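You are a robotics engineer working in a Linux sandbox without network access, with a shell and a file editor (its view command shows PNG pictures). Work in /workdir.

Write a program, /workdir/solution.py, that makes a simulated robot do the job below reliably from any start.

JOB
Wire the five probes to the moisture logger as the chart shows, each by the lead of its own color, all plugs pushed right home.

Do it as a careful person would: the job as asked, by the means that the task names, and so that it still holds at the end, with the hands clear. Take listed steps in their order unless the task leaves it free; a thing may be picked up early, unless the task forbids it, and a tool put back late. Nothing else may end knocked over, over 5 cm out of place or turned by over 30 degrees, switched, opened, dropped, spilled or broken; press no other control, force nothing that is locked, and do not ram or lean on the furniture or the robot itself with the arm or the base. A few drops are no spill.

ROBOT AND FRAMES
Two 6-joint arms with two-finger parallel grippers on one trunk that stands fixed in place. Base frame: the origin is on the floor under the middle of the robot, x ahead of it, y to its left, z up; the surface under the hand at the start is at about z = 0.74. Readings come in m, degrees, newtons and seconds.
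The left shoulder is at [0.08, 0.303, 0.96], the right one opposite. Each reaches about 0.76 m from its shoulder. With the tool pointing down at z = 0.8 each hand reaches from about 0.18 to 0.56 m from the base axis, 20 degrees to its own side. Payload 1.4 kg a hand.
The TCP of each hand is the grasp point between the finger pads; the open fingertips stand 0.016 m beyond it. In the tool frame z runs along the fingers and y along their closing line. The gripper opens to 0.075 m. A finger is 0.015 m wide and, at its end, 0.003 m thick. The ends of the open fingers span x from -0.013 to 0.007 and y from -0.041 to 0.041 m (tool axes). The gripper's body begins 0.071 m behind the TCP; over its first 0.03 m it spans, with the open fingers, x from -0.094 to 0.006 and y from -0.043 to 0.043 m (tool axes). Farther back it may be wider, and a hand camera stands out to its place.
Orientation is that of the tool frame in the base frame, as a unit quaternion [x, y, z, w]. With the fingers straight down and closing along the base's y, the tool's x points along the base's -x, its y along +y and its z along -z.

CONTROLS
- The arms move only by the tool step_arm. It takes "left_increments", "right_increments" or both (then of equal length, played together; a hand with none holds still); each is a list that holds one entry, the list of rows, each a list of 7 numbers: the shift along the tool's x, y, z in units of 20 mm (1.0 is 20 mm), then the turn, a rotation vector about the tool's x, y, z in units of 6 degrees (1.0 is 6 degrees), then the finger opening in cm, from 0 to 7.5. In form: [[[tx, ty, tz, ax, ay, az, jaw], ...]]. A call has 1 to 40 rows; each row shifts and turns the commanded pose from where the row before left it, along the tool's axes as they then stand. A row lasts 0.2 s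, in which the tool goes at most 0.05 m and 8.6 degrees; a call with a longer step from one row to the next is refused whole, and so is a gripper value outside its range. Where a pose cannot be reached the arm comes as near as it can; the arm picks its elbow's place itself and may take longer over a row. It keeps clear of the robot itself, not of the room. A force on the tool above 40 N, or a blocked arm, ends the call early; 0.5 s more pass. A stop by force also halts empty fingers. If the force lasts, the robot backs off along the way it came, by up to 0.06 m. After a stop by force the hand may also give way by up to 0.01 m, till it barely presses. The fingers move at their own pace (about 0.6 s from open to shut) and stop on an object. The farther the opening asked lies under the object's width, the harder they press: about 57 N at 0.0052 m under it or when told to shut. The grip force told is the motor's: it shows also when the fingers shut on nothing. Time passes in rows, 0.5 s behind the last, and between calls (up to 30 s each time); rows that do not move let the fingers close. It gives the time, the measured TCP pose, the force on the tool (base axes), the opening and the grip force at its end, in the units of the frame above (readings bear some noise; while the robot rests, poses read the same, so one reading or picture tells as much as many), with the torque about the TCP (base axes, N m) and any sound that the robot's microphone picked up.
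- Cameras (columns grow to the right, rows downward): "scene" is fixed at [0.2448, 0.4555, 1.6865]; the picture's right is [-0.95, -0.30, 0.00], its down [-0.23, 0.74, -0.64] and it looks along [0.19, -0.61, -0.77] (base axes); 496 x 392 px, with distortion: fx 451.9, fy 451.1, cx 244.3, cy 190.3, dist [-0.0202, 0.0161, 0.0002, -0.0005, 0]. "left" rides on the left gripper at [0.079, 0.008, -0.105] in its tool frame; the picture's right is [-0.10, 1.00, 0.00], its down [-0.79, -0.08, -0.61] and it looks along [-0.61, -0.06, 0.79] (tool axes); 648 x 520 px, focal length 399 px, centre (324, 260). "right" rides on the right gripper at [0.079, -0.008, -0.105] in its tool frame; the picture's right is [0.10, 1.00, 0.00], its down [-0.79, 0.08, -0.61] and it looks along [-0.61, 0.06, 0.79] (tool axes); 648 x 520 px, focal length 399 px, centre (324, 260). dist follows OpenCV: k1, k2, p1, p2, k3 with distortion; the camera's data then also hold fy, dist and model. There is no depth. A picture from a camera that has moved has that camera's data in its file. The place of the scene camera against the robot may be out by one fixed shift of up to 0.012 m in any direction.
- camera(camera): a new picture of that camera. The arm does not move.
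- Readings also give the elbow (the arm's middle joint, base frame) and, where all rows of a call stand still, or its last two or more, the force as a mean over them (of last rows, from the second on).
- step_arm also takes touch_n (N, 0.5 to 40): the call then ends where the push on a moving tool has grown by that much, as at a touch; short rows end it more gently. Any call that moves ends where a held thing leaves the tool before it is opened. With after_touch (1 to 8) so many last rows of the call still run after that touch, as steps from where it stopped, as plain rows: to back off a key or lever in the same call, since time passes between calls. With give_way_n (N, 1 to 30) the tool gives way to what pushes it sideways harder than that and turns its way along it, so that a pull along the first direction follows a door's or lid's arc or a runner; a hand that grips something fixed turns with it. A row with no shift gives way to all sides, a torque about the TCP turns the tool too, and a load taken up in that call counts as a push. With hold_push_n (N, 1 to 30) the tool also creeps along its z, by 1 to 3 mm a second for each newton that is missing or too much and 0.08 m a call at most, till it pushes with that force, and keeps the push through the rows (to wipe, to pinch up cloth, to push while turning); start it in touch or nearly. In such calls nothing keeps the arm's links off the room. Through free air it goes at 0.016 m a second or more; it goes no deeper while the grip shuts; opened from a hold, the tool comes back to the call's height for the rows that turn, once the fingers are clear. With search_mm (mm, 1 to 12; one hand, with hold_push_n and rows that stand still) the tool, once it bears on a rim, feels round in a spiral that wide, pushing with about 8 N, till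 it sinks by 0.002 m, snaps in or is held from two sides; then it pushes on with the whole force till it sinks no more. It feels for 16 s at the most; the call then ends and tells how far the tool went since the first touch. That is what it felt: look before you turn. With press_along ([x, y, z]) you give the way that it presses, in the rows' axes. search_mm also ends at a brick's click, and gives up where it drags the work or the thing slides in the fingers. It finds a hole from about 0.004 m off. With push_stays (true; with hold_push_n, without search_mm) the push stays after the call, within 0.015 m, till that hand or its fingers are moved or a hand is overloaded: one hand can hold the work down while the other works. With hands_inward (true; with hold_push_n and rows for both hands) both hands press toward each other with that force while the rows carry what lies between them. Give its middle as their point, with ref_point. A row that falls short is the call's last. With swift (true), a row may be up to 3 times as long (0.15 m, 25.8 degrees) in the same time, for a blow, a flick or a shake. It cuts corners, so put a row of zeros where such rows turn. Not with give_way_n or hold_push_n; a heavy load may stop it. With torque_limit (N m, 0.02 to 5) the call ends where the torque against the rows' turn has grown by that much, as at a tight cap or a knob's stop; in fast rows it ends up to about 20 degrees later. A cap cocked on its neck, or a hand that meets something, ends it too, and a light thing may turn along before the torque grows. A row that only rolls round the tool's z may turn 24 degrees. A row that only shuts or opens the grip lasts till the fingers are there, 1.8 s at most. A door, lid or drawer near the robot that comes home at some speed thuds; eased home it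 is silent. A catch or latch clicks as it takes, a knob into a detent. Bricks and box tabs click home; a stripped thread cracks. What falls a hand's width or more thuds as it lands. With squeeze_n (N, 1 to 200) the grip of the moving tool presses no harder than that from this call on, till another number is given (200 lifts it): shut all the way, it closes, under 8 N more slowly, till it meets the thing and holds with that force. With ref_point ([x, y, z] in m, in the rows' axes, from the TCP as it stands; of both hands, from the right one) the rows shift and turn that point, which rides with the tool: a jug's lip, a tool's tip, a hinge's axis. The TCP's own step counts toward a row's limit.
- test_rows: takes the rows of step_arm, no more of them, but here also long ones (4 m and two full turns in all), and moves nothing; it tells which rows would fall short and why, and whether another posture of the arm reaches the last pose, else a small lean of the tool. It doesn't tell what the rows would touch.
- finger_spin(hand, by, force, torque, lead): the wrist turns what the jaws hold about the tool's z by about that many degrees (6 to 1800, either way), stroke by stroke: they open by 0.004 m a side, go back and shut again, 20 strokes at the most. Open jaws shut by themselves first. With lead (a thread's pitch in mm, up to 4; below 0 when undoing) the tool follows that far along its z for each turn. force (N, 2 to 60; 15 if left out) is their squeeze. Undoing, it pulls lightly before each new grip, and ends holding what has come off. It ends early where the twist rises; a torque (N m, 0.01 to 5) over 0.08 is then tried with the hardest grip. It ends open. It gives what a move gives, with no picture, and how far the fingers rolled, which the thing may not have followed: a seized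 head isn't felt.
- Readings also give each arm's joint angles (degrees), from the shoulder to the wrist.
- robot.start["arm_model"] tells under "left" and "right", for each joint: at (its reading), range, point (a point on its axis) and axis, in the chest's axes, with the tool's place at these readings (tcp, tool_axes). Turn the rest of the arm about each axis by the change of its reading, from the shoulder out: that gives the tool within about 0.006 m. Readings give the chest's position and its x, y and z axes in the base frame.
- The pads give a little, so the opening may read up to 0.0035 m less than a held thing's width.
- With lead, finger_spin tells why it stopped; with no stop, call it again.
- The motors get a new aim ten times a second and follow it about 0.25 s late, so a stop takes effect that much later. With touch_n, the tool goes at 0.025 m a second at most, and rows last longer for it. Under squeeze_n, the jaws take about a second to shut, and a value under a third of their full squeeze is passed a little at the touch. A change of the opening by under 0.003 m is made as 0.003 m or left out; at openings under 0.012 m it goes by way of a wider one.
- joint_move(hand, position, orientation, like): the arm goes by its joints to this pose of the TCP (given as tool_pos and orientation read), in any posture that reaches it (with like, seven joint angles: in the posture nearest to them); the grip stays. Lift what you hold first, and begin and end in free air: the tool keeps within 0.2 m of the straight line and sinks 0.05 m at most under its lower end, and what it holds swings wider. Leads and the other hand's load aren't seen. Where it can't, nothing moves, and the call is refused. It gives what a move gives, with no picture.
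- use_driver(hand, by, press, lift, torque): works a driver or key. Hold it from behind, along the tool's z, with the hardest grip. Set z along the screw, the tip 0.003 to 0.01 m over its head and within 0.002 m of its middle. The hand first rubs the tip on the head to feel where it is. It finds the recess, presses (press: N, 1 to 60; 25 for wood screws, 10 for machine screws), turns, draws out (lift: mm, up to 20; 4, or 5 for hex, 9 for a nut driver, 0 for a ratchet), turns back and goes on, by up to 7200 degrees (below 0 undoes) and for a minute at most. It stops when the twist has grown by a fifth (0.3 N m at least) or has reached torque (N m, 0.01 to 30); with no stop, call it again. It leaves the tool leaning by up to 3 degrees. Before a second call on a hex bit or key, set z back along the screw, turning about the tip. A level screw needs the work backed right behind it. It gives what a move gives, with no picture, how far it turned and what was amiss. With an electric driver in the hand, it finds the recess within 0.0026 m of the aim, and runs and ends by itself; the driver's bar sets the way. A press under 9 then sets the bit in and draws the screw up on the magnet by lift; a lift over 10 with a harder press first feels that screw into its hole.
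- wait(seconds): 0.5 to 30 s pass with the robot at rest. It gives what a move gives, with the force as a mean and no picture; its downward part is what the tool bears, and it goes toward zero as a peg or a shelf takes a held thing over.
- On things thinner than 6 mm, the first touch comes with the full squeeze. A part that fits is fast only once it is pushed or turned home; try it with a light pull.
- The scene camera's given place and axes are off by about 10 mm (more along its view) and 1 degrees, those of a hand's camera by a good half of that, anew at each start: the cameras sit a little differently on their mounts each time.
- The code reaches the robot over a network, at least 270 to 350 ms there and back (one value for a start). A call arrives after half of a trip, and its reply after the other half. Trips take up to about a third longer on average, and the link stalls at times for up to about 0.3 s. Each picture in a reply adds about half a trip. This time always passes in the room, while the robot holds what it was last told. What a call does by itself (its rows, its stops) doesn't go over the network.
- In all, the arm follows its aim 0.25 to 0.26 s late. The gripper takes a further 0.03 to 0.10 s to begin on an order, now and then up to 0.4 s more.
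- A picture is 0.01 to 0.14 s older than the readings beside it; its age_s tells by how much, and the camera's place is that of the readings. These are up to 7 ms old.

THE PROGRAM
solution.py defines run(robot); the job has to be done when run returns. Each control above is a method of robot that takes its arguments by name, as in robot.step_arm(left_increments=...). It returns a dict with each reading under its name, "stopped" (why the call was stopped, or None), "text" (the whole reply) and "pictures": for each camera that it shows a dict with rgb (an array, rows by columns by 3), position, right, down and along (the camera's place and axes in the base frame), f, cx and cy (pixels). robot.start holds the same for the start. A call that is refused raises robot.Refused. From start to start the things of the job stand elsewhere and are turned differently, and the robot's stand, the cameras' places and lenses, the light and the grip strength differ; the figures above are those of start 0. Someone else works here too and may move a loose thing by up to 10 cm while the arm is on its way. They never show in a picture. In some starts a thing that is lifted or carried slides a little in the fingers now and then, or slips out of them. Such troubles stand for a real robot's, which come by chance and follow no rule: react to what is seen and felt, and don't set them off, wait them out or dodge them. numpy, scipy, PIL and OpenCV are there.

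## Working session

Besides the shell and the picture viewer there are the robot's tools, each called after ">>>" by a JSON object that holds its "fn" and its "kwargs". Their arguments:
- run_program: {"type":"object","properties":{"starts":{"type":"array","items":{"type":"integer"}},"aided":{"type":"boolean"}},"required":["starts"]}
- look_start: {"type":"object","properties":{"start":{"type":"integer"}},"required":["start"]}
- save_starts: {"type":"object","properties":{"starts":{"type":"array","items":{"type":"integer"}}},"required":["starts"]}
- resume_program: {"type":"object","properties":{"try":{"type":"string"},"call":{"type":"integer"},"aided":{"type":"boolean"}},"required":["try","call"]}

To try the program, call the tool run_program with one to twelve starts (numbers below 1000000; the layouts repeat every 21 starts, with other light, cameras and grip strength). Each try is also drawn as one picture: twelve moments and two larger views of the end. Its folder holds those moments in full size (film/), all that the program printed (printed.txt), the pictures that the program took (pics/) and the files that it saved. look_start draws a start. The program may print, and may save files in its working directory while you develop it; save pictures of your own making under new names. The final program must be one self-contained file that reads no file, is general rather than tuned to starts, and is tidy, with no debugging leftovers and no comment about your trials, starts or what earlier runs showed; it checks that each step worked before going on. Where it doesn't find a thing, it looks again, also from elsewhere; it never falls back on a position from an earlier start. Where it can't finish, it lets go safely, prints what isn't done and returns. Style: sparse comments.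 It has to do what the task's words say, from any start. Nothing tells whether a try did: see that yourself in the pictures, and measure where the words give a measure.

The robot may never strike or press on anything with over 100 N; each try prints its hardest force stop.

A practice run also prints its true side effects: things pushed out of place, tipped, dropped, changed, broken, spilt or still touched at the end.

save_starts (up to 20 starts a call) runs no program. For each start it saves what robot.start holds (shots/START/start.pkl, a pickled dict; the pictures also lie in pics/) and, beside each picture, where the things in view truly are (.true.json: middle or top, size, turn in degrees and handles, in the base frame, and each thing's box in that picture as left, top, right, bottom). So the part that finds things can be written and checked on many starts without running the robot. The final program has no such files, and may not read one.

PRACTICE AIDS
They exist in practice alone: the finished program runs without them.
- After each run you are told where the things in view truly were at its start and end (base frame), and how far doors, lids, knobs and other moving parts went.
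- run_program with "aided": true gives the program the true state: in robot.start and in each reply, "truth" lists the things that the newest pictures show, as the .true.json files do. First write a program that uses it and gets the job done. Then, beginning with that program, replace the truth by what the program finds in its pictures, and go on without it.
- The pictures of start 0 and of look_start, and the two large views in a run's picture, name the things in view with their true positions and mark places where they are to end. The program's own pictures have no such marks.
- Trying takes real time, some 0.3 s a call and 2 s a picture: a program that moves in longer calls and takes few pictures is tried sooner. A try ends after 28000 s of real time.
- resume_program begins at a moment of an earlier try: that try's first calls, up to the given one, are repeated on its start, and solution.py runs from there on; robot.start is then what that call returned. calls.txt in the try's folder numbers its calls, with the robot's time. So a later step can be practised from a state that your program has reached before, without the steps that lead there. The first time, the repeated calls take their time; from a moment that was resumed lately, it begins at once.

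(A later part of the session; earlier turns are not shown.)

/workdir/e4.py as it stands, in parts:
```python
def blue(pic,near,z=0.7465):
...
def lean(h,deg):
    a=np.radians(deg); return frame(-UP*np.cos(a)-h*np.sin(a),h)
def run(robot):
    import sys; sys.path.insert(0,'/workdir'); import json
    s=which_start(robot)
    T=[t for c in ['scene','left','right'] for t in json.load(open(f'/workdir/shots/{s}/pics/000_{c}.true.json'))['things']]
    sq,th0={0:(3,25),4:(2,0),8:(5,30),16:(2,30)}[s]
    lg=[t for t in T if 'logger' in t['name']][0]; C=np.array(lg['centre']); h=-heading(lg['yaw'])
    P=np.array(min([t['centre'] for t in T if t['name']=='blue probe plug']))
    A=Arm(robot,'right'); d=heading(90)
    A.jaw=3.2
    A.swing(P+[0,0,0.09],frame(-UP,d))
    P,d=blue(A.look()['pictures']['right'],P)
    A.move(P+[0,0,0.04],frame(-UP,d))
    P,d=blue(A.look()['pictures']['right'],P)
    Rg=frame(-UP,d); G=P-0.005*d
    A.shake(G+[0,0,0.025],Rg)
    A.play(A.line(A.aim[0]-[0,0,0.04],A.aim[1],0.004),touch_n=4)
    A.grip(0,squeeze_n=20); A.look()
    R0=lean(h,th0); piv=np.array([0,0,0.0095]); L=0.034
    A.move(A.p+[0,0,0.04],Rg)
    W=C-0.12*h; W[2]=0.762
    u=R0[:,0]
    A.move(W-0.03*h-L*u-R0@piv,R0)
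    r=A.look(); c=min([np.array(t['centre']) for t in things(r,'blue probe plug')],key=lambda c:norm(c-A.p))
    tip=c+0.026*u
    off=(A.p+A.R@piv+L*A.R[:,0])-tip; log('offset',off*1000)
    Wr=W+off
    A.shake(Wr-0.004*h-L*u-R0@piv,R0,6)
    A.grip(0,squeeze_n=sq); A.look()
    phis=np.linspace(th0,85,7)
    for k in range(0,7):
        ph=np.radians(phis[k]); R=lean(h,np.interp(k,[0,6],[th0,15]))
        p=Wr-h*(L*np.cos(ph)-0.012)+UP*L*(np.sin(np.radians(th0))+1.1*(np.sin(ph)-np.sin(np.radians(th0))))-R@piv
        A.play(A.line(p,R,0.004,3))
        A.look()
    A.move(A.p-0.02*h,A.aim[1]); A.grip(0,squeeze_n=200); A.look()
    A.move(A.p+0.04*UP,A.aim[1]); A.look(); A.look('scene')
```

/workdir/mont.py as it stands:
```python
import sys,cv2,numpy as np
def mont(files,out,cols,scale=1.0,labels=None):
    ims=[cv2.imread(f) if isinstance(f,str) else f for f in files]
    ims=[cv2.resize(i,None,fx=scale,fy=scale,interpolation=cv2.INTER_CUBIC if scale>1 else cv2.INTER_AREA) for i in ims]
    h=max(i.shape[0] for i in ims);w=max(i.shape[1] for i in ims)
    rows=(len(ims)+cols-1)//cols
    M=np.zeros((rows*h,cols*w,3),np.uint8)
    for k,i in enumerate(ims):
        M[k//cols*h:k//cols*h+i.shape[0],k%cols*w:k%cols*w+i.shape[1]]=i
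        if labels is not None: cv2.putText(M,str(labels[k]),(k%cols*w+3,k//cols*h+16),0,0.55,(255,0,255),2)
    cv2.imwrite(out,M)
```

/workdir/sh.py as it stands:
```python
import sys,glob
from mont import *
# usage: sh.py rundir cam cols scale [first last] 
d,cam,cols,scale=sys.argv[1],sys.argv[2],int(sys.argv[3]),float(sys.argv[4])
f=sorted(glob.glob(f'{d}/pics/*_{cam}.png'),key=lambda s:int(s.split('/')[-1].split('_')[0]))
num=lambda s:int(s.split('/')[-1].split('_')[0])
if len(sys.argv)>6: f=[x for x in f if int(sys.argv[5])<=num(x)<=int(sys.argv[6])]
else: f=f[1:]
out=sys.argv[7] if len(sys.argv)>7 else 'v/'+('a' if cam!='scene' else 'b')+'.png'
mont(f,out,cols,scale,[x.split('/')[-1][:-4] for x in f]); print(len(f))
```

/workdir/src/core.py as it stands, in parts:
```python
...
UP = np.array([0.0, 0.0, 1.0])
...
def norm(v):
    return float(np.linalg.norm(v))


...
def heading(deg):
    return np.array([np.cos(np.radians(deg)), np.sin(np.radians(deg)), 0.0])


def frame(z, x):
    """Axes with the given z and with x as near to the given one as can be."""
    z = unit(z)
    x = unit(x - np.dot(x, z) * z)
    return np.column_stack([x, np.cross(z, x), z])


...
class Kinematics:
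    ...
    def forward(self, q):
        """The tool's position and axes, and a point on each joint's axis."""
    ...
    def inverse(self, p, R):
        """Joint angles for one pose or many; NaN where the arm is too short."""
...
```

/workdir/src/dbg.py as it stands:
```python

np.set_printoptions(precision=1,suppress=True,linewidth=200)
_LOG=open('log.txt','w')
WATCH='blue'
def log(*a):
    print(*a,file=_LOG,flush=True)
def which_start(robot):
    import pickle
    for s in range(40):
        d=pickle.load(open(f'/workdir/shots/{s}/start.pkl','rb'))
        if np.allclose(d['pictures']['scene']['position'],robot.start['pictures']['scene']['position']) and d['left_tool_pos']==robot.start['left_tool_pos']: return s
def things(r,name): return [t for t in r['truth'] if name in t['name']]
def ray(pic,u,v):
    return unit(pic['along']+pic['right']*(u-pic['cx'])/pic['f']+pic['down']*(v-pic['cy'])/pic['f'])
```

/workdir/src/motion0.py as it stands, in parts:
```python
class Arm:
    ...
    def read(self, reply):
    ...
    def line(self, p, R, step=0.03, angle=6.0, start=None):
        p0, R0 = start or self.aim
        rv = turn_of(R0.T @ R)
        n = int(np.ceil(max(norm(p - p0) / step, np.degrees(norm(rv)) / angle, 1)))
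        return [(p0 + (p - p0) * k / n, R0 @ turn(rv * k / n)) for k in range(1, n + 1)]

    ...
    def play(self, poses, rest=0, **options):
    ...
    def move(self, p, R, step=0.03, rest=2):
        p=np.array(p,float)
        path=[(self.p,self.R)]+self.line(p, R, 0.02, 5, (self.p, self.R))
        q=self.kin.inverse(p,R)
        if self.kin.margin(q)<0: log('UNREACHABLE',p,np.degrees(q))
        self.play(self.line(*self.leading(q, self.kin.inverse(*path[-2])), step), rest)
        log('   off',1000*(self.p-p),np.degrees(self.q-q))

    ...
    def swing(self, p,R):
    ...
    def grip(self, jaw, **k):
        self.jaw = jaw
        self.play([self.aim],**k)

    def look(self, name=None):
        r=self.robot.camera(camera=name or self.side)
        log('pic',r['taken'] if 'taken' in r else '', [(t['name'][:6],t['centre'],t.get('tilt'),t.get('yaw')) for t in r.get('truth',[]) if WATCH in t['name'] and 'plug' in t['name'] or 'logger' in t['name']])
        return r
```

>>> {"fn": "run_program", "kwargs": {"starts": [0,4,8,16], "aided": true}}

```text
start 0: the program ran to its end; ended at 45 s after 34 calls; force stops 0; side effects: ml blue lead a is still touched; picture: runs/007_start0/film.png
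truly, at the start (base frame, m): blue probe lead middle [0.395, -0.561, 0.743]; blue probe plug middle [0.35, -0.442, 0.746], turned 19.0 degrees; blue probe plug middle [0.397, -0.433, 0.746], turned 34.0 degrees; green probe lead middle [0.666, -0.275, 0.743]; green probe plug middle [0.614, -0.166, 0.746], turned -161.0 degrees; green probe plug middle [0.657, -0.144, 0.746], turned -159.0 degrees; yellow probe lead middle [0.361, -0.073, 0.743]; yellow probe plug middle [0.328, 0.04, 0.746], turned 141.0 degrees; yellow probe plug middle [0.376, 0.043, 0.746], turned 10.0 degrees; white probe lead middle [0.593, 0.059, 0.743]; white probe plug middle [0.502, 0.153, 0.746], turned -171.0 degrees; white probe plug middle [0.547, 0.167, 0.746], turned -171.0 degrees; red probe lead middle [0.689, -0.582, 0.743]; red probe plug middle [0.669, -0.456, 0.746], turned 37.0 degrees; red probe plug middle [0.718, -0.458, 0.746], turned 168.0 degrees; moisture logger middle [0.379, -0.265, 0.762], turned -89.0 degrees
truly, at the end (base frame, m): blue probe lead middle [0.417, -0.512, 0.82]; blue probe plug middle [0.382, -0.407, 0.819], turned -94.0 degrees; blue probe plug middle [0.406, -0.41, 0.746], turned -160.0 degrees; green probe lead middle [0.666, -0.275, 0.743]; green probe plug middle [0.614, -0.166, 0.746], turned -161.0 degrees; green probe plug middle [0.657, -0.144, 0.746], turned -159.0 degrees; yellow probe lead middle [0.361, -0.073, 0.743]; yellow probe plug middle [0.328, 0.04, 0.746], turned 141.0 degrees; yellow probe plug middle [0.376, 0.043, 0.746], turned 10.0 degrees; white probe lead middle [0.593, 0.059, 0.743]; white probe plug middle [0.502, 0.153, 0.746], turned -171.0 degrees; white probe plug middle [0.547, 0.167, 0.746], turned -171.0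 degrees; red probe lead middle [0.689, -0.582, 0.743]; red probe plug middle [0.669, -0.456, 0.746], turned 37.0 degrees; red probe plug middle [0.718, -0.458, 0.746], turned 168.0 degrees; door slab core middle [0.496, -0.423, 0.775], turned -95.0 degrees

start 4: the program ran to its end; ended at 44 s after 34 calls; force stops 0; side effects: ml blue lead a is still touched; picture: runs/007_start4/film.png
truly, at the start (base frame, m): blue probe lead middle [0.347, -0.551, 0.743]; blue probe plug middle [0.346, -0.423, 0.746], turned -4.0 degrees; blue probe plug middle [0.393, -0.432, 0.746], turned 21.0 degrees; green probe lead middle [0.642, -0.258, 0.743]; green probe plug middle [0.601, -0.137, 0.746], turned 170.0 degrees; green probe plug middle [0.648, -0.13, 0.746], turned 180.0 degrees; yellow probe lead middle [0.396, 0.098, 0.743]; yellow probe plug middle [0.361, 0.221, 0.746], turned 37.0 degrees; yellow probe plug middle [0.409, 0.225, 0.746], turned 17.0 degrees; white probe lead middle [0.655, 0.017, 0.743]; white probe plug middle [0.6, 0.119, 0.746], turned -153.0 degrees; white probe plug middle [0.639, 0.147, 0.746], turned -156.0 degrees; red probe lead middle [0.592, -0.564, 0.743]; red probe plug middle [0.597, -0.436, 0.746], turned 25.0 degrees; red probe plug middle [0.644, -0.447, 0.746], turned 156.0 degrees; moisture logger middle [0.375, -0.22, 0.762], turned -90.0 degrees
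truly, at the end (base frame, m): blue probe lead middle [0.386, -0.501, 0.784]; blue probe plug middle [0.381, -0.377, 0.831], turned -118.0 degrees; blue probe plug middle [0.419, -0.384, 0.747], turned -179.0 degrees; green probe lead middle [0.642, -0.258, 0.743]; green probe plug middle [0.601, -0.137, 0.746], turned 170.0 degrees; green probe plug middle [0.648, -0.13, 0.746], turned 180.0 degrees; yellow probe lead middle [0.396, 0.098, 0.743]; yellow probe plug middle [0.361, 0.221, 0.746], turned 37.0 degrees; yellow probe plug middle [0.409, 0.225, 0.746], turned 17.0 degrees; white probe lead middle [0.655, 0.017, 0.743]; red probe lead middle [0.592, -0.564, 0.743]; red probe plug middle [0.597, -0.436, 0.746], turned 25.0 degrees; red probe plug middle [0.644, -0.447, 0.746], turned 156.0 degrees; door slab core middle [0.51, -0.358, 0.775], turned -90.0 degrees; moisture logger middle [0.375, -0.22, 0.762], turned -90.0 degrees; air probe stand middle [0.503, -0.513, 0.775], turned -97.0 degrees

start 8: the program ran to its end; ended at 45 s after 34 calls; force stops 0; side effects: ml blue lead a is still touched; picture: runs/007_start8/film.png
truly, at the start (base frame, m): blue probe lead middle [0.401, -0.534, 0.743]; blue probe plug middle [0.346, -0.421, 0.746], turned 22.0 degrees; blue probe plug middle [0.391, -0.405, 0.746], turned 30.0 degrees; green probe lead middle [0.674, -0.326, 0.743]; green probe plug middle [0.606, -0.218, 0.746], turned -177.0 degrees; green probe plug middle [0.651, -0.2, 0.746], turned -167.0 degrees; yellow probe lead middle [0.363, 0.028, 0.743]; yellow probe plug middle [0.359, 0.156, 0.746], turned 23.0 degrees; yellow probe plug middle [0.406, 0.149, 0.746], turned 2.0 degrees; white probe lead middle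 [0.67, 0.03, 0.743]; white probe plug middle [0.614, 0.136, 0.746], turned -158.0 degrees; white probe plug middle [0.655, 0.16, 0.746], turned -159.0 degrees; red probe lead middle [0.663, -0.571, 0.743]; red probe plug middle [0.61, -0.455, 0.746], turned 52.0 degrees; red probe plug middle [0.657, -0.443, 0.746], turned -177.0 degrees; moisture logger middle [0.378, -0.213, 0.762], turned -95.0 degrees
truly, at the end (base frame, m): blue probe lead middle [0.352, -0.488, 0.785]; blue probe plug middle [0.368, -0.373, 0.825], turned -101.0 degrees; blue probe plug middle [0.411, -0.376, 0.747], turned 170.0 degrees; green probe lead middle [0.674, -0.326, 0.743]; green probe plug middle [0.606, -0.218, 0.746], turned -177.0 degrees; green probe plug middle [0.651, -0.2, 0.746], turned -167.0 degrees; yellow probe lead middle [0.363, 0.028, 0.743]; yellow probe plug middle [0.359, 0.156, 0.746], turned 23.0 degrees; yellow probe plug middle [0.406, 0.149, 0.746], turned 2.0 degrees; white probe lead middle [0.67, 0.03, 0.743]; white probe plug middle [0.614, 0.136, 0.746], turned -158.0 degrees; white probe plug middle [0.655, 0.16, 0.746], turned -159.0 degrees; red probe lead middle [0.663, -0.571, 0.743]; red probe plug middle [0.61, -0.455, 0.746], turned 52.0 degrees; red probe plug middle [0.657, -0.443, 0.746], turned -177.0 degrees; door slab core middle [0.501, -0.362, 0.775], turned -86.0 degrees

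start 16: the program ran to its end; ended at 45 s after 34 calls; force stops 0; side effects: ml blue lead a is still touched; ml blue lead is still touched; picture: runs/007_start16/film.png
truly, at the start (base frame, m): blue probe lead middle [0.397, -0.576, 0.743]; blue probe plug middle [0.357, -0.466, 0.746], turned 32.0 degrees; blue probe plug middle [0.4, -0.444, 0.746], turned 36.0 degrees; green probe lead middle [0.61, -0.34, 0.743]; green probe plug middle [0.587, -0.214, 0.746], turned 152.0 degrees; green probe plug middle [0.635, -0.215, 0.746], turned 169.0 degrees; yellow probe lead middle [0.383, -0.029, 0.743]; yellow probe plug middle [0.32, 0.058, 0.746], turned 17.0 degrees; yellow probe plug middle [0.367, 0.051, 0.747], turned -143.0 degrees; white probe lead middle [0.579, 0.152, 0.743]; white probe plug middle [0.488, 0.246, 0.746], turned -179.0 degrees; white probe plug middle [0.535, 0.255, 0.746], turned 178.0 degrees; red probe lead middle [0.613, -0.514, 0.743]; red probe plug middle [0.614, -0.387, 0.747], turned -120.0 degrees; red probe plug middle [0.661, -0.396, 0.746], turned 154.0 degrees; moisture logger middle [0.379, -0.223, 0.762], turned -94.0 degrees
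truly, at the end (base frame, m): blue probe lead middle [0.318, -0.467, 0.793]; blue probe plug middle [0.369, -0.38, 0.82], turned -90.0 degrees; blue probe plug middle [0.433, -0.415, 0.747], turned 148.0 degrees; green probe lead middle [0.61, -0.34, 0.743]; green probe plug middle [0.587, -0.214, 0.746], turned 152.0 degrees; green probe plug middle [0.635, -0.215, 0.746], turned 169.0 degrees; yellow probe lead middle [0.383, -0.029, 0.743]; yellow probe plug middle [0.32, 0.058, 0.746], turned 17.0 degrees; yellow probe plug middle [0.367, 0.051, 0.747], turned -143.0 degrees; white probe plug middle [0.488, 0.246, 0.746], turned -179.0 degrees; white probe plug middle [0.535, 0.255, 0.746], turned 178.0 degrees; red probe lead middle [0.613, -0.514, 0.743]; red probe plug middle [0.614, -0.387, 0.747], turned -120.0 degrees; red probe plug middle [0.661, -0.396, 0.746], turned 154.0 degrees; door slab core middle [0.514, -0.382, 0.775], turned -93.0 degrees; moisture logger middle [0.379, -0.223, 0.762], turned -94.0 degrees
```

```bash
cd /workdir && for s in 0 4 8 16; do echo == $s; grep -E "pic|shake|offset" runs/007_start$s/log.txt | sed -e "s/('moistu[^)]*)//" | cut -c1-130; done; grep -E "^right" runs/007_start0/log.txt | cut -c1-130; python3 sh.py runs/007_start0 right 4 0.6 8 40
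```

```text
== 0
pic  [('blue p', [0.35, -0.442, 0.746], 90, 19.0), ('blue p', [0.397, -0.433, 0.746], 90, 34.0)]
pic  [('blue p', [0.35, -0.442, 0.746], 90, 19.0), ('blue p', [0.397, -0.433, 0.746], 90, 34.0)]
   shake off [1.4 1.4 1.2] [0.38, -0.12, -0.17, 0.18, 0.02, -0.39]
pic  [('blue p', [0.352, -0.441, 0.746], 90, -170.0), ('blue p', [0.397, -0.433, 0.746], 90, 19.0)]
pic  [('blue p', [0.375, -0.431, 0.761], 66, -102.0), ('blue p', [0.399, -0.432, 0.747], 90, -169.0)]
offset [ 5.4 -5.4  2.8]
   shake off [-0.9  1.8 -7. ] [0.05, 0.84, 0.69, -1.65, -0.49, -1.1]
pic  [('blue p', [0.38, -0.41, 0.766], 66, -102.0), ('blue p', [0.4, -0.427, 0.747], 90, -163.0)]
pic  [('blue p', [0.381, -0.409, 0.767], 63, -101.0), ('blue p', [0.401, -0.425, 0.747], 90, -162.0)]
pic  [('blue p', [0.381, -0.408, 0.771], 60, -101.0), ('blue p', [0.401, -0.423, 0.747], 90, -161.0)]
pic  [('blue p', [0.381, -0.406, 0.775], 51, -101.0), ('blue p', [0.403, -0.417, 0.747], 90, -161.0)]
pic  [('blue p', [0.381, -0.404, 0.778], 43, -101.0), ('blue p', [0.404, -0.41, 0.746], 90, -161.0)]
pic  [('blue p', [0.38, -0.4, 0.78], 33, -98.0), ('blue p', [0.404, -0.41, 0.746], 90, -161.0)]
pic  [('blue p', [0.38, -0.396, 0.781], 21, -95.0), ('blue p', [0.404, -0.41, 0.746], 90, -161.0)]
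pic  [('blue p', [0.38, -0.394, 0.781], 13, -94.0), ('blue p', [0.406, -0.41, 0.746], 90, -160.0)]
pic  [('blue p', [0.38, -0.407, 0.78], 17, -94.0), ('blue p', [0.406, -0.41, 0.746], 90, -160.0)]
pic  [('blue p', [0.382, -0.407, 0.819], 18, -94.0), ('blue p', [0.406, -0.41, 0.746], 90, -160.0)]
pic  [('blue p', [0.382, -0.407, 0.819], 18, -94.0), ('blue p', [0.406, -0.41, 0.746], 90, -160.0)]
== 4
pic  [('blue p', [0.346, -0.423, 0.746], 90, -4.0), ('blue p', [0.393, -0.432, 0.746], 90, 21.0)]
pic  [('blue p', [0.346, -0.423, 0.746], 90, -4.0), ('blue p', [0.393, -0.432, 0.746], 90, 21.0)]
   shake off [0.  0.7 1.4] [0.15, -0.29, 0.04, 0.14, 0.04, -0.45]
pic  [('blue p', [0.353, -0.424, 0.746], 90, 168.0), ('blue p', [0.393, -0.432, 0.746], 90, 21.0)]
pic  [('blue p', [0.376, -0.39, 0.759], 90, 180.0), ('blue p', [0.397, -0.422, 0.747], 90, 178.0)]
offset [ 1.8 -4.8  0.6]
   shake off [-1.1  1.1 -6.1] [0.1, 1.24, -0.2, -0.46, -0.12, -0.88]
pic  [('blue p', [0.373, -0.369, 0.756], 91, 179.0), ('blue p', [0.401, -0.412, 0.747], 90, -175.0)]
pic  [('blue p', [0.373, -0.366, 0.755], 89, -171.0), ('blue p', [0.403, -0.409, 0.747], 90, -175.0)]
pic  [('blue p', [0.378, -0.366, 0.763], 86, -157.0), ('blue p', [0.404, -0.407, 0.747], 90, -174.0)]
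pic  [('blue p', [0.38, -0.366, 0.77], 83, -143.0), ('blue p', [0.406, -0.404, 0.747], 90, -174.0)]
pic  [('blue p', [0.38, -0.366, 0.776], 80, -133.0), ('blue p', [0.408, -0.402, 0.747], 90, -174.0)]
pic  [('blue p', [0.381, -0.365, 0.783], 75, -124.0), ('blue p', [0.41, -0.397, 0.747], 90, -175.0)]
pic  [('blue p', [0.381, -0.364, 0.788], 69, -117.0), ('blue p', [0.414, -0.39, 0.747], 90, -177.0)]
pic  [('blue p', [0.381, -0.363, 0.791], 61, -111.0), ('blue p', [0.417, -0.385, 0.747], 90, -178.0)]
pic  [('blue p', [0.379, -0.376, 0.792], 68, -116.0), ('blue p', [0.417, -0.385, 0.747], 90, -179.0)]
pic  [('blue p', [0.381, -0.377, 0.831], 69, -118.0), ('blue p', [0.419, -0.384, 0.747], 90, -179.0)]
pic  [('blue p', [0.381, -0.377, 0.831], 69, -118.0), ('blue p', [0.419, -0.384, 0.747], 90, -179.0), ]
== 8
pic  [('blue p', [0.346, -0.421, 0.746], 90, 22.0), ('blue p', [0.391, -0.405, 0.746], 90, 30.0)]
pic  [('blue p', [0.346, -0.421, 0.746], 90, 22.0), ('blue p', [0.391, -0.405, 0.746], 90, 30.0)]
   shake off [-3.1 -0.3  0.4] [-0.31, -0.27, 0.41, 0.22, 0.08, 0.32]
pic  [('blue p', [0.349, -0.419, 0.746], 90, -160.0), ('blue p', [0.391, -0.405, 0.746], 90, 30.0)]
pic  [('blue p', [0.374, -0.385, 0.775], 63, -102.0), ('blue p', [0.395, -0.397, 0.747], 90, -162.0)]
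offset [-0.6 -2.2  1.1]
   shake off [ 5.5 -3.7 -0.9] [-0.61, 0.36, -0.29, -1.28, -0.0, -0.15]
pic  [('blue p', [0.372, -0.361, 0.774], 63, -103.0), ('blue p', [0.4, -0.387, 0.747], 90, -172.0)]
pic  [('blue p', [0.369, -0.356, 0.776], 61, -103.0), ('blue p', [0.403, -0.383, 0.747], 90, -176.0)]
pic  [('blue p', [0.369, -0.356, 0.776], 61, -104.0), ('blue p', [0.403, -0.383, 0.747], 90, -176.0)]
pic  [('blue p', [0.367, -0.356, 0.777], 62, -106.0), ('blue p', [0.404, -0.382, 0.747], 90, -177.0)]
pic  [('blue p', [0.366, -0.355, 0.782], 59, -104.0), ('blue p', [0.405, -0.38, 0.747], 90, -180.0)]
pic  [('blue p', [0.366, -0.354, 0.784], 56, -104.0), ('blue p', [0.407, -0.378, 0.747], 90, 176.0)]
pic  [('blue p', [0.366, -0.353, 0.785], 53, -104.0), ('blue p', [0.409, -0.377, 0.747], 90, 173.0)]
pic  [('blue p', [0.366, -0.353, 0.785], 50, -104.0), ('blue p', [0.41, -0.376, 0.747], 90, 171.0)]
pic  [('blue p', [0.367, -0.371, 0.785], 58, -102.0), ('blue p', [0.409, -0.376, 0.747], 90, 170.0)]
pic  [('blue p', [0.368, -0.373, 0.825], 59, -101.0), ('blue p', [0.411, -0.376, 0.747], 90, 170.0)]
pic  [('blue p', [0.368, -0.373, 0.825], 59, -101.0), ('blue p', [0.411, -0.376, 0.747], 90, 170.0)]
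== 16
pic  [('blue p', [0.357, -0.466, 0.746], 90, 32.0), ('blue p', [0.4, -0.444, 0.746], 90, 36.0)]
pic  [('blue p', [0.357, -0.466, 0.746], 90, 32.0), ('blue p', [0.4, -0.444, 0.746], 90, 36.0)]
   shake off [-2.3 -0.   1.2] [-0.26, -0.42, 0.44, 0.09, 0.02, 0.4]
pic  [('blue p', [0.354, -0.467, 0.746], 90, 32.0), ('blue p', [0.4, -0.444, 0.747], 90, 35.0)]
pic  [('blue p', [0.382, -0.395, 0.764], 61, -96.0), ('blue p', [0.417, -0.418, 0.747], 90, 174.0)]
offset [-9.7 -2.   5.6]
   shake off [ 2.2 -2.3 -6. ] [-0.55, 1.5, -0.51, -0.89, -0.31, -0.16]
pic  [('blue p', [0.37, -0.372, 0.769], 61, -97.0), ('blue p', [0.423, -0.415, 0.747], 90, 161.0)]
pic  [('blue p', [0.371, -0.365, 0.77], 59, -96.0), ('blue p', [0.425, -0.415, 0.747], 90, 158.0)]
pic  [('blue p', [0.37, -0.365, 0.773], 59, -96.0), ('blue p', [0.425, -0.415, 0.747], 90, 157.0)]
pic  [('blue p', [0.368, -0.365, 0.776], 61, -98.0), ('blue p', [0.426, -0.414, 0.747], 90, 157.0)]
pic  [('blue p', [0.367, -0.365, 0.778], 61, -98.0), ('blue p', [0.426, -0.414, 0.747], 90, 157.0)]
pic  [('blue p', [0.366, -0.365, 0.781], 62, -99.0), ('blue p', [0.426, -0.414, 0.747], 90, 156.0)]
pic  [('blue p', [0.366, -0.364, 0.783], 60, -97.0), ('blue p', [0.427, -0.414, 0.747], 90, 154.0)]
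pic  [('blue p', [0.368, -0.357, 0.783], 32, -93.0), ('blue p', [0.431, -0.414, 0.747], 90, 143.0), ]
pic  [('blue p', [0.368, -0.38, 0.782], 37, -90.0), ('blue p', [0.431, -0.414, 0.747], 90, 147.0)]
pic  [('blue p', [0.369, -0.38, 0.82], 38, -90.0), ('blue p', [0.433, -0.415, 0.747], 90, 148.0)]
pic  [('blue p', [0.369, -0.38, 0.82], 38, -90.0), ('blue p', [0.433, -0.415, 0.747], 90, 148.0), ]
right t 4.2 p [ 349.9 -441.2  835.8] lag [-2.7  1.3 -7.2] F [0.6 0.5 2.5] open 0.0321 0.0 []
right t 6.4 p [ 352.8 -455.7  787. ] lag [ 1.8 -2.6 -3.8] F [-1.6  2.4  1.7] open 0.0321 0.1 []
right t 10.0 p [ 351.7 -456.8  772.7] lag [-1.4 -1.4 -1.2] F [1.6 0.3 0.4] open 0.0321 0.0 []
right t 12.6 p [ 355.2 -458.9  757.3] lag [ -4.9   0.7 -25.8] F [0.3 0.2 2.1] open 0.0319 0.1 ["stopped in row 9 (right hand): the
right t 15.1 p [ 355.5 -459.   757.3] lag [-5.2  0.8  0. ] F [ 0.6 -0.2  0.4] open 0.0119 17.7 []
right t 17.4 p [ 359.5 -461.1  797.3] lag [-1.7 -3.9  7.7] F [-0.5  0.4 -2.9] open 0.0119 17.4 []
right t 19.7 p [ 381.2 -439.7  775.7] lag [-3.8 -0.3  1.5] F [ 3.7 -1.7 -1.1] open 0.0119 17.5 []
right t 22.9 p [ 386.2 -419.4  780.8] lag [ 0.9 -1.8  7. ] F [ 1.  -0.8 -2.8] open 0.0119 17.3 []
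right t 24.4 p [ 385.7 -419.1  780.9] lag [ 1.4 -2.1  6.9] F [ 0.1 -0.5 -2.3] open 0.0124 6.2 []
right t 26.6 p [ 387.3 -415.1  782.1] lag [-0.5  9.9  5.7] F [ 3.2 -4.  -3.2] open 0.0124 6.8 []
right t 28.5 p [ 386.8 -413.6  786.4] lag [-0.1 11.2  7.2] F [ 1.3 -2.4 -4.5] open 0.0124 7.1 []
right t 30.9 p [ 386.1 -410.5  791.6] lag [ 0.6 11.6  7.1] F [-0.4 -2.4 -4.1] open 0.0127 5.4 []
right t 32.7 p [ 386.1 -408.   794.9] lag [ 0.5 13.4  8.1] F [ 0.5 -2.2 -3.4] open 0.0127 6.5 []
right t 34.5 p [ 385.6 -403.3  798.7] lag [ 0.9 13.6  7.6] F [-0.1 -2.3 -3.3] open 0.0127 6.3 []
right t 36.3 p [ 384.9 -396.2  800.6] lag [ 1.5 11.8  8. ] F [-0.8 -1.9 -3.9] open 0.0127 6.1 []
right t 38.2 p [ 384.5 -393.2  801.6] lag [ 1.8 14.3  8.2] F [ 0.5 -2.8 -4.5] open 0.0127 6.4 []
right t 40.5 p [ 384.2 -411.8  799.9] lag [-0.4 -1.2 -1.5] F [-5.7  2.5  0.8] open 0.0127 5.6 []
right t 41.6 p [ 384.3 -411.3  800. ] lag [-0.5 -1.7 -1.6] F [-4.7  2.3  0.7] open 0.0116 56.8 []
right t 43.8 p [ 387.  -410.8  840. ] lag [ 1.1 -1.7  8.4] F [-0.2  0.4 -3. ] open 0.0116 56.9 []
12
```

View /workdir/v/a.png

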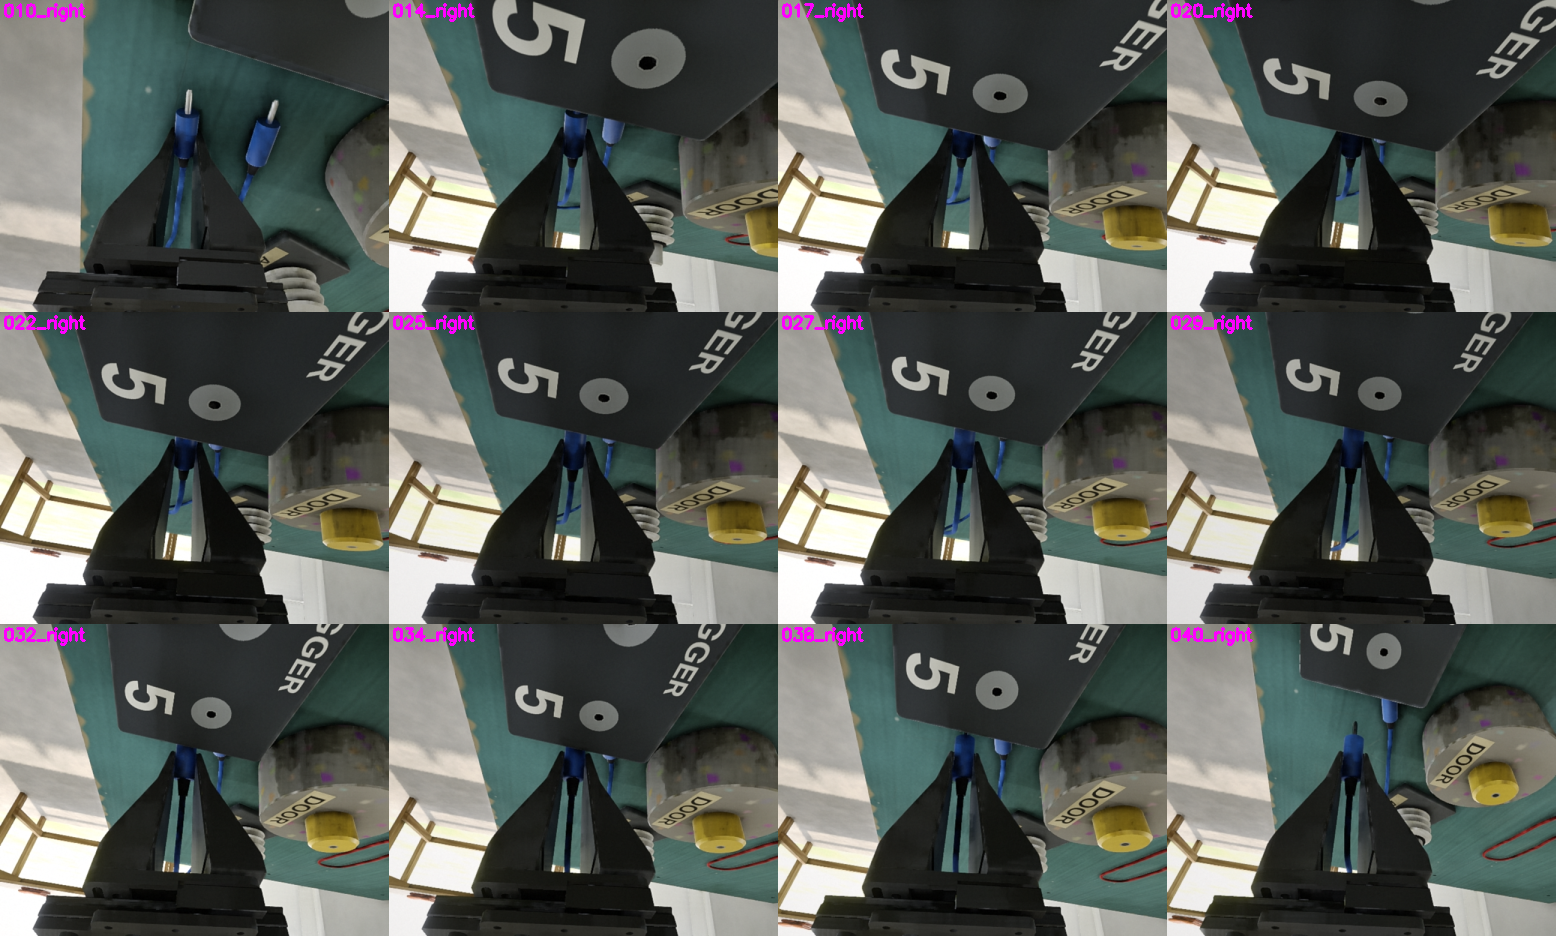

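```bash
cd /workdir && for s in 4 8 16; do echo == $s; grep -E "^right" runs/007_start$s/log.txt | cut -c1-130 | sed -n '8,18p'; done; python3 - <<'EOF'
from mont import *
import glob
ims=[]
for s in (0,4,8,16):
    f=sorted(glob.glob(f'runs/007_start{s}/pics/*_right.png'))
    for x in (f[3],f[-1]):
        ims.append(cv2.imread(x)[110:330,230:390])
mont(ims,'v/a.png',4,2.4)
EOF
```

```text
== 4
right t 22.0 p [ 375.7 -381.7  766. ] lag [ 1.1 -1.1  6.1] F [ 3.2 -2.6 -2.4] open 0.0122 17.7 []
right t 23.1 p [ 375.7 -381.6  766. ] lag [ 1.1 -1.2  6.1] F [ 3.7 -1.8 -2.2] open 0.0122 17.3 []
right t 25.2 p [ 375.6 -376.4  765.7] lag [1.2 9.6 6.4] F [ 3.4 -6.1 -2. ] open 0.0122 17.2 []
right t 27.2 p [ 380.6 -375.6  774.6] lag [-3.8 10.2  6.6] F [ 5.3 -5.6 -3. ] open 0.0122 17.4 []
right t 29.1 p [ 382.  -374.2  782.5] lag [-5.2 12.3  7.3] F [ 4.3 -4.5 -3.1] open 0.0122 17.8 []
right t 31.1 p [ 381.9 -372.6  788.5] lag [-5.1 16.   8.7] F [ 3.  -4.6 -2.8] open 0.0122 17.3 []
right t 33.1 p [ 382.9 -370.4  795.7] lag [-6.1 20.6  7.5] F [ 4.9 -7.  -3.5] open 0.0122 17.0 []
right t 35.0 p [ 383.1 -368.   801.1] lag [-6.3 26.1  6.1] F [ 5.2 -6.9 -3.8] open 0.0122 17.9 []
right t 36.9 p [ 382.7 -364.1  805.3] lag [-5.9 30.8  3.7] F [ 5.8 -7.5 -2.6] open 0.0122 17.4 []
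right t 39.0 p [ 381.6 -385.1  804.8] lag [ 0.1  1.2 -2.5] F [-6.   1.9  0.5] open 0.0122 17.4 []
right t 40.5 p [ 381.8 -385.2  804.9] lag [-0.1  1.3 -2.6] F [-6.2  1.8  0.8] open 0.0115 48.9 []
== 8
right t 23.5 p [ 370.  -367.   787.4] lag [-5.5  3.7  0.9] F [ 2.5 -0.5 -0.1] open 0.0121 18.9 []
right t 24.6 p [ 370.  -367.   787.4] lag [-5.5  3.7  0.9] F [1.6 0.1 0.1] open 0.0119 19.1 []
right t 26.8 p [ 367.9 -360.1  788.7] lag [-2.  12.7 -0.4] F [-2.9 -3.9 -0.1] open 0.0119 18.6 []
right t 28.6 p [ 367.2 -359.5  789.2] lag [-1.1 14.8  4.2] F [-2.3 -1.4 -2.6] open 0.0119 19.0 []
right t 30.5 p [ 365.1 -359.7  790.4] lag [ 1.3 18.4  7.5] F [-0.6 -3.5 -4.7] open 0.0119 18.8 []
right t 32.3 p [ 364.1 -358.6  795.8] lag [ 2.6 21.2  5.9] F [ 1.  -2.1 -4.2] open 0.0119 19.0 []
right t 34.2 p [ 364.1 -356.9  798.2] lag [ 3.  23.9  6.5] F [ 0.6 -3.2 -4.4] open 0.0119 18.2 []
right t 36.0 p [ 364.1 -356.   799.6] lag [ 3.4 27.8  7.1] F [-1.6 -3.7 -4.5] open 0.0119 18.4 []
right t 37.9 p [ 364.5 -354.8  801.2] lag [ 3.5 31.5  6.6] F [ 1.4 -4.  -3.5] open 0.0119 19.0 []
right t 40.1 p [ 364.5 -377.9  799.3] lag [ 2.8  2.2 -0.8] F [-2.6  1.2  0.9] open 0.0119 18.2 []
right t 41.8 p [ 365.2 -378.2  799. ] lag [ 2.1  2.5 -0.5] F [-2.2  1.1  0.8] open 0.0115 49.7 []
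== 16
right t 24.8 p [ 361.1 -375.6  786.8] lag [-2.2  2.3  6. ] F [ 3.9 -0.3 -2. ] open 0.0122 20.2 []
right t 25.8 p [ 361.1 -375.6  786.8] lag [-2.2  2.3  6. ] F [ 4.4 -0.3 -2.5] open 0.0122 20.1 []
right t 28.2 p [ 361.4 -366.7  787.7] lag [-1.4  9.3  5.1] F [ 0.8 -3.4 -3.1] open 0.0122 20.1 []
right t 29.9 p [ 360.6 -366.1  790.6] lag [-0.4 11.4  7.4] F [ 2.6 -0.1 -4.9] open 0.0122 20.6 []
right t 31.6 p [ 358.4 -366.4  793.6] lag [ 2.  15.1  8.9] F [-0.5 -0.6 -4.6] open 0.0122 20.7 []
right t 33.4 p [ 357.4 -366.3  795.9] lag [ 3.3 19.  10.3] F [ 0.7 -2.8 -5.5] open 0.0122 20.5 []
right t 35.2 p [ 356.9 -366.7  798.6] lag [ 4.1 23.8 10.6] F [-0.2 -3.  -5.6] open 0.0122 20.1 []
right t 36.9 p [ 357.2 -365.9  801.5] lag [ 4.2 27.7  9.7] F [ 0.6 -3.8 -4.9] open 0.0122 20.0 []
right t 38.7 p [ 358.2 -364.1  804.5] lag [ 3.5 30.9  7.8] F [-0.5 -4.6 -3.3] open 0.0122 19.6 []
right t 40.8 p [ 356.7 -385.3  802.3] lag [ 4.6  0.1 -0.4] F [-4.6  1.7  1.3] open 0.0118 18.9 []
right t 41.9 p [ 357.9 -385.6  802.5] lag [ 3.4  0.4 -0.6] F [-3.5  1.8  1.7] open 0.0118 59.0 []
```

View /workdir/v/a.png

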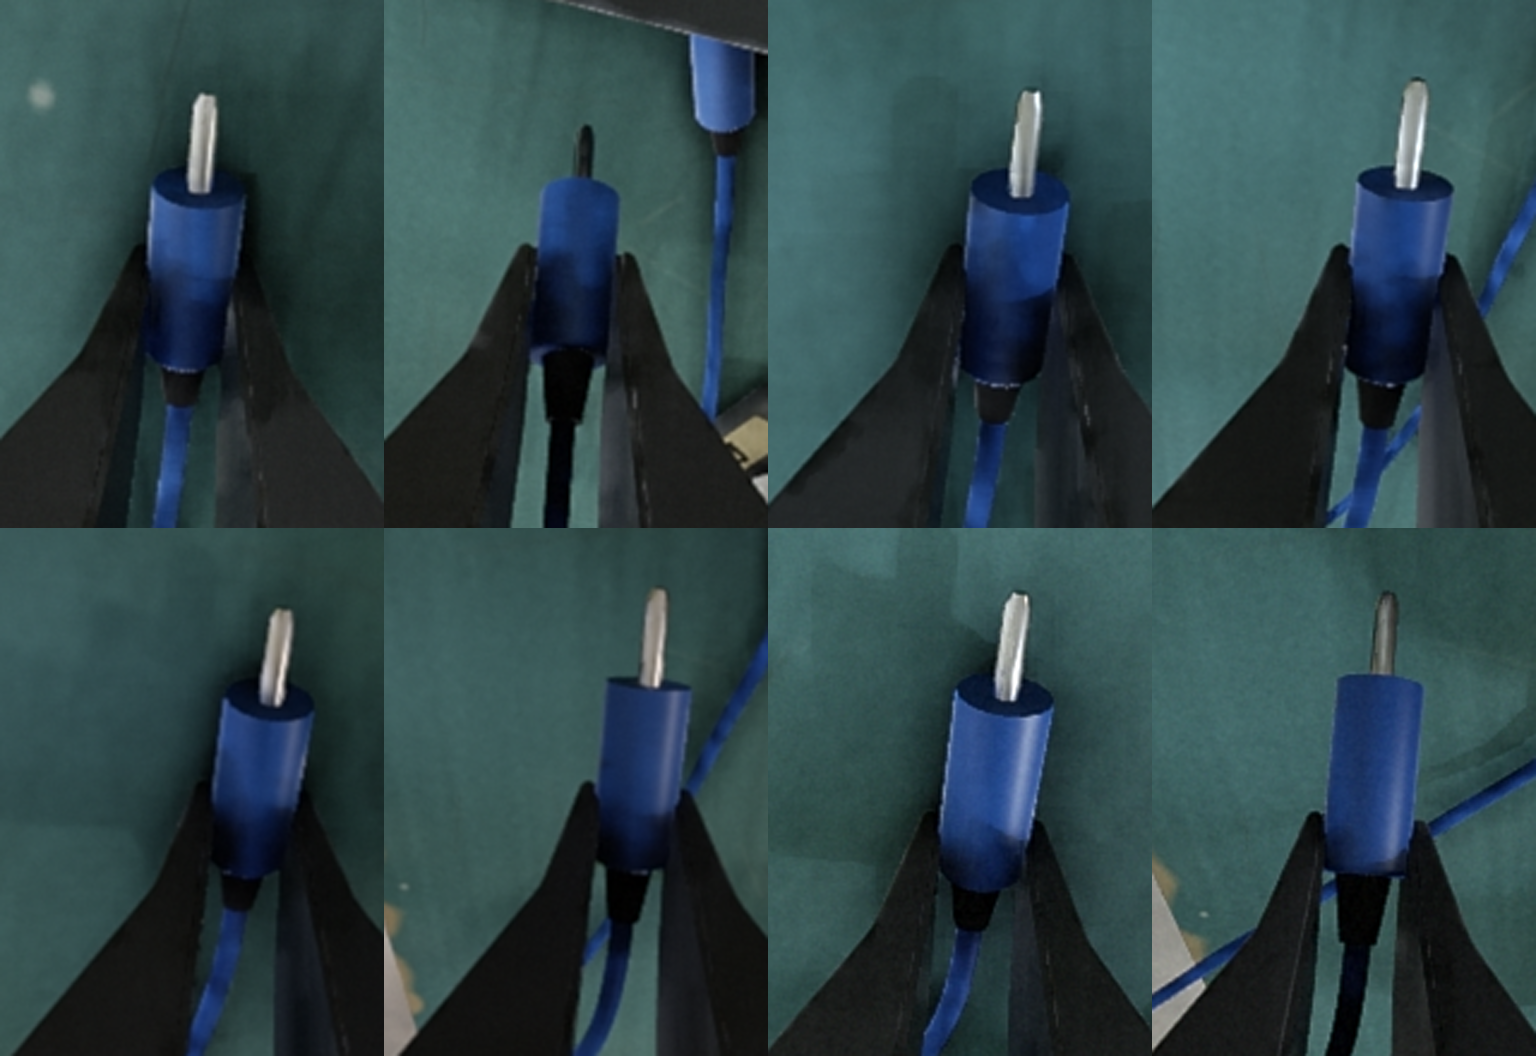

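```bash
cd /workdir && python3 - <<'EOF'
s=open('e4.py').read()
a=s.index("def run")
head=s[:a]
body='''def run(robot):
    import json
    s=which_start(robot)
    T=[t for c in ['scene','left','right'] for t in json.load(open(f'/workdir/shots/{s}/pics/000_{c}.true.json'))['things']]
    sq,th0,ov={4:(2,30,0.015),8:(4,30,0.02),16:(7,35,0.025)}[s]
    lg=[t for t in T if 'logger' in t['name']][0]; C=np.array(lg['centre']); h=-heading(lg['yaw'])
    P=np.array(min([t['centre'] for t in T if t['name']=='blue probe plug']))
    A=Arm(robot,'right'); d=heading(90)
    A.jaw=3.2
    A.swing(P+[0,0,0.09],frame(-UP,d))
    P,d=blue(A.look()['pictures']['right'],P)
    A.move(P+[0,0,0.04],frame(-UP,d))
    P,d=blue(A.look()['pictures']['right'],P)
    Rg=frame(-UP,d); G=P-0.003*d
    A.move(G+[0,0,0.025],Rg)
    A.play(A.line(A.aim[0]-[0,0,0.04],A.aim[1],0.004),touch_n=4)
    A.grip(0,squeeze_n=sq); A.play([],3); A.look()
    R0=lean(h,th0); piv=np.array([0,0,0.0095]); L=0.034
    A.move(A.p+[0,0,0.04],Rg)
    W=C-0.12*h; W[2]=0.762
    u=R0[:,0]
    A.move(W-0.03*h-L*u-R0@piv,R0)
    r=A.look(); c=min([np.array(t['centre']) for t in things(r,'blue probe plug')],key=lambda c:norm(c-A.p))
    tip=c+0.026*u
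    off=(A.p+A.R@piv+L*A.R[:,0])-tip; log('offset',off*1000)
    Wr=W+off
    A.move(Wr-0.004*h-L*u-R0@piv,R0)
    A.look()
    phis=np.linspace(th0,85,15); path=[]
    for k in range(0,15):
        ph=np.radians(phis[k]); R=lean(h,np.interp(k,[0,14],[th0,15]))
        p=Wr-h*(L*np.cos(ph)-ov*min(1,(k+1)/3))+UP*L*(np.sin(np.radians(th0))+1.1*(np.sin(ph)-np.sin(np.radians(th0))))-R@piv
        path.append((p,R))
    A.play(path,2); A.look()
    A.move(A.p-0.015*h,A.aim[1]); A.look(); A.grip(0,squeeze_n=200); A.look()
    A.move(A.p+0.06*UP,A.aim[1]); A.look()
    A.move(C+[0,-0.04,0.1],lean(heading(150),15)); A.look()
    q0=A.kin.inverse(*A.aim); D=[]
    for a in np.r_[np.arange(0,2.5,0.15),np.arange(2.4,-1.5,-0.15),np.arange(-1.5,2,0.3)]:
        q=q0+np.radians(a)*np.array([0.6,1,-1,1,1,1])
        A.play([A.kin.forward(q)[:2]]); D.append(np.r_[q,A.q,A.p])
    np.save('stair.npy',D)
'''
open('e5.py','w').write(head+body)
EOF
cat src/core.py src/dbg.py src/motion0.py e5.py > solution.py
```

```text
(no output)
```

>>> {"fn": "run_program", "kwargs": {"starts": [4,8,16], "aided": true}}

```text
start 4: the program ran to its end; ended at 95 s after 79 calls; force stops 0; side effects: ml blue lead a is still touched; ml blue lead is still touched; picture: runs/008_start4/film.png
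truly, at the start (base frame, m): blue probe lead middle [0.347, -0.551, 0.743]; blue probe plug middle [0.346, -0.423, 0.746], turned -4.0 degrees; blue probe plug middle [0.393, -0.432, 0.746], turned 21.0 degrees; green probe lead middle [0.642, -0.258, 0.743]; green probe plug middle [0.601, -0.137, 0.746], turned 170.0 degrees; green probe plug middle [0.648, -0.13, 0.746], turned 180.0 degrees; yellow probe lead middle [0.396, 0.098, 0.743]; yellow probe plug middle [0.361, 0.221, 0.746], turned 37.0 degrees; yellow probe plug middle [0.409, 0.225, 0.746], turned 17.0 degrees; white probe lead middle [0.655, 0.017, 0.743]; white probe plug middle [0.6, 0.119, 0.746], turned -153.0 degrees; white probe plug middle [0.639, 0.147, 0.746], turned -156.0 degrees; red probe lead middle [0.592, -0.564, 0.743]; red probe plug middle [0.597, -0.436, 0.746], turned 25.0 degrees; red probe plug middle [0.644, -0.447, 0.746], turned 156.0 degrees; moisture logger middle [0.375, -0.22, 0.762], turned -90.0 degrees
truly, at the end (base frame, m): blue probe lead middle [0.463, -0.364, 0.853]; blue probe plug middle [0.38, -0.259, 0.846], turned -20.0 degrees; blue probe plug middle [0.433, -0.335, 0.747], turned -146.0 degrees; green probe lead middle [0.642, -0.258, 0.743]; green probe plug middle [0.601, -0.137, 0.746], turned 170.0 degrees; green probe plug middle [0.648, -0.13, 0.746], turned 180.0 degrees; yellow probe lead middle [0.396, 0.098, 0.743]; yellow probe plug middle [0.361, 0.221, 0.746], turned 37.0 degrees; yellow probe plug middle [0.409, 0.225, 0.746], turned 17.0 degrees; white probe lead middle [0.655, 0.017, 0.743]; white probe plug middle [0.639, 0.147, 0.746], turned -156.0 degrees; red probe lead middle [0.592, -0.564, 0.743]; red probe plug middle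 [0.597, -0.436, 0.746], turned 25.0 degrees; red probe plug middle [0.644, -0.447, 0.746], turned 156.0 degrees; moisture logger middle [0.375, -0.218, 0.762], turned -90.0 degrees; middle slab core middle [0.509, -0.236, 0.775], turned -90.0 degrees

start 8: the program ran to its end; ended at 99 s after 79 calls; force stops 0; side effects: ml blue lead a is still touched; ml blue lead is still touched; picture: runs/008_start8/film.png
truly, at the start (base frame, m): blue probe lead middle [0.401, -0.534, 0.743]; blue probe plug middle [0.346, -0.421, 0.746], turned 22.0 degrees; blue probe plug middle [0.391, -0.405, 0.746], turned 30.0 degrees; green probe lead middle [0.674, -0.326, 0.743]; green probe plug middle [0.606, -0.218, 0.746], turned -177.0 degrees; green probe plug middle [0.651, -0.2, 0.746], turned -167.0 degrees; yellow probe lead middle [0.363, 0.028, 0.743]; yellow probe plug middle [0.359, 0.156, 0.746], turned 23.0 degrees; yellow probe plug middle [0.406, 0.149, 0.746], turned 2.0 degrees; white probe lead middle [0.67, 0.03, 0.743]; white probe plug middle [0.614, 0.136, 0.746], turned -158.0 degrees; white probe plug middle [0.655, 0.16, 0.746], turned -159.0 degrees; red probe lead middle [0.663, -0.571, 0.743]; red probe plug middle [0.61, -0.455, 0.746], turned 52.0 degrees; red probe plug middle [0.657, -0.443, 0.746], turned -177.0 degrees; moisture logger middle [0.378, -0.213, 0.762], turned -95.0 degrees
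truly, at the end (base frame, m): blue probe lead middle [0.443, -0.365, 0.852]; blue probe plug middle [0.383, -0.251, 0.843], turned -38.0 degrees; blue probe plug middle [0.444, -0.33, 0.747], turned -172.0 degrees; green probe lead middle [0.674, -0.326, 0.743]; green probe plug middle [0.606, -0.218, 0.746], turned -177.0 degrees; green probe plug middle [0.651, -0.2, 0.746], turned -167.0 degrees; yellow probe lead middle [0.363, 0.028, 0.743]; yellow probe plug middle [0.359, 0.156, 0.746], turned 23.0 degrees; yellow probe plug middle [0.406, 0.149, 0.746], turned 2.0 degrees; white probe lead middle [0.67, 0.03, 0.743]; white probe plug middle [0.614, 0.136, 0.746], turned -158.0 degrees; white probe plug middle [0.655, 0.16, 0.746], turned -159.0 degrees; red probe lead middle [0.663, -0.571, 0.743]; red probe plug middle [0.61, -0.455, 0.746], turned 52.0 degrees; red probe plug middle [0.657, -0.443, 0.746], turned -177.0 degrees; moisture logger middle [0.378, -0.213, 0.762], turned -95.0 degrees

start 16: the program ran to its end; ended at 98 s after 79 calls; force stops 0; side effects: ml blue lead a is still touched; ml blue lead is still touched; picture: runs/008_start16/film.png
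truly, at the start (base frame, m): blue probe lead middle [0.397, -0.576, 0.743]; blue probe plug middle [0.357, -0.466, 0.746], turned 32.0 degrees; blue probe plug middle [0.4, -0.444, 0.746], turned 36.0 degrees; green probe lead middle [0.61, -0.34, 0.743]; green probe plug middle [0.587, -0.214, 0.746], turned 152.0 degrees; green probe plug middle [0.635, -0.215, 0.746], turned 169.0 degrees; yellow probe lead middle [0.383, -0.029, 0.743]; yellow probe plug middle [0.32, 0.058, 0.746], turned 17.0 degrees; yellow probe plug middle [0.367, 0.051, 0.747], turned -143.0 degrees; white probe lead middle [0.579, 0.152, 0.743]; white probe plug middle [0.488, 0.246, 0.746], turned -179.0 degrees; white probe plug middle [0.535, 0.255, 0.746], turned 178.0 degrees; red probe lead middle [0.613, -0.514, 0.743]; red probe plug middle [0.614, -0.387, 0.747], turned -120.0 degrees; red probe plug middle [0.661, -0.396, 0.746], turned 154.0 degrees; moisture logger middle [0.379, -0.223, 0.762], turned -94.0 degrees
truly, at the end (base frame, m): blue probe lead middle [0.391, -0.353, 0.794]; blue probe plug middle [0.385, -0.259, 0.833], turned -23.0 degrees; blue probe plug middle [0.506, -0.471, 0.747], turned 64.0 degrees; green probe lead middle [0.61, -0.34, 0.743]; green probe plug middle [0.587, -0.214, 0.746], turned 152.0 degrees; green probe plug middle [0.635, -0.215, 0.746], turned 169.0 degrees; yellow probe lead middle [0.383, -0.029, 0.743]; yellow probe plug middle [0.32, 0.058, 0.746], turned 17.0 degrees; yellow probe plug middle [0.367, 0.051, 0.747], turned -143.0 degrees; white probe lead middle [0.579, 0.152, 0.743]; white probe plug middle [0.488, 0.246, 0.746], turned -179.0 degrees; white probe plug middle [0.535, 0.255, 0.746], turned 178.0 degrees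; red probe lead middle [0.613, -0.514, 0.743]; red probe plug middle [0.614, -0.387, 0.747], turned -120.0 degrees; red probe plug middle [0.661, -0.396, 0.746], turned 154.0 degrees; moisture logger middle [0.379, -0.223, 0.762], turned -94.0 degrees
```

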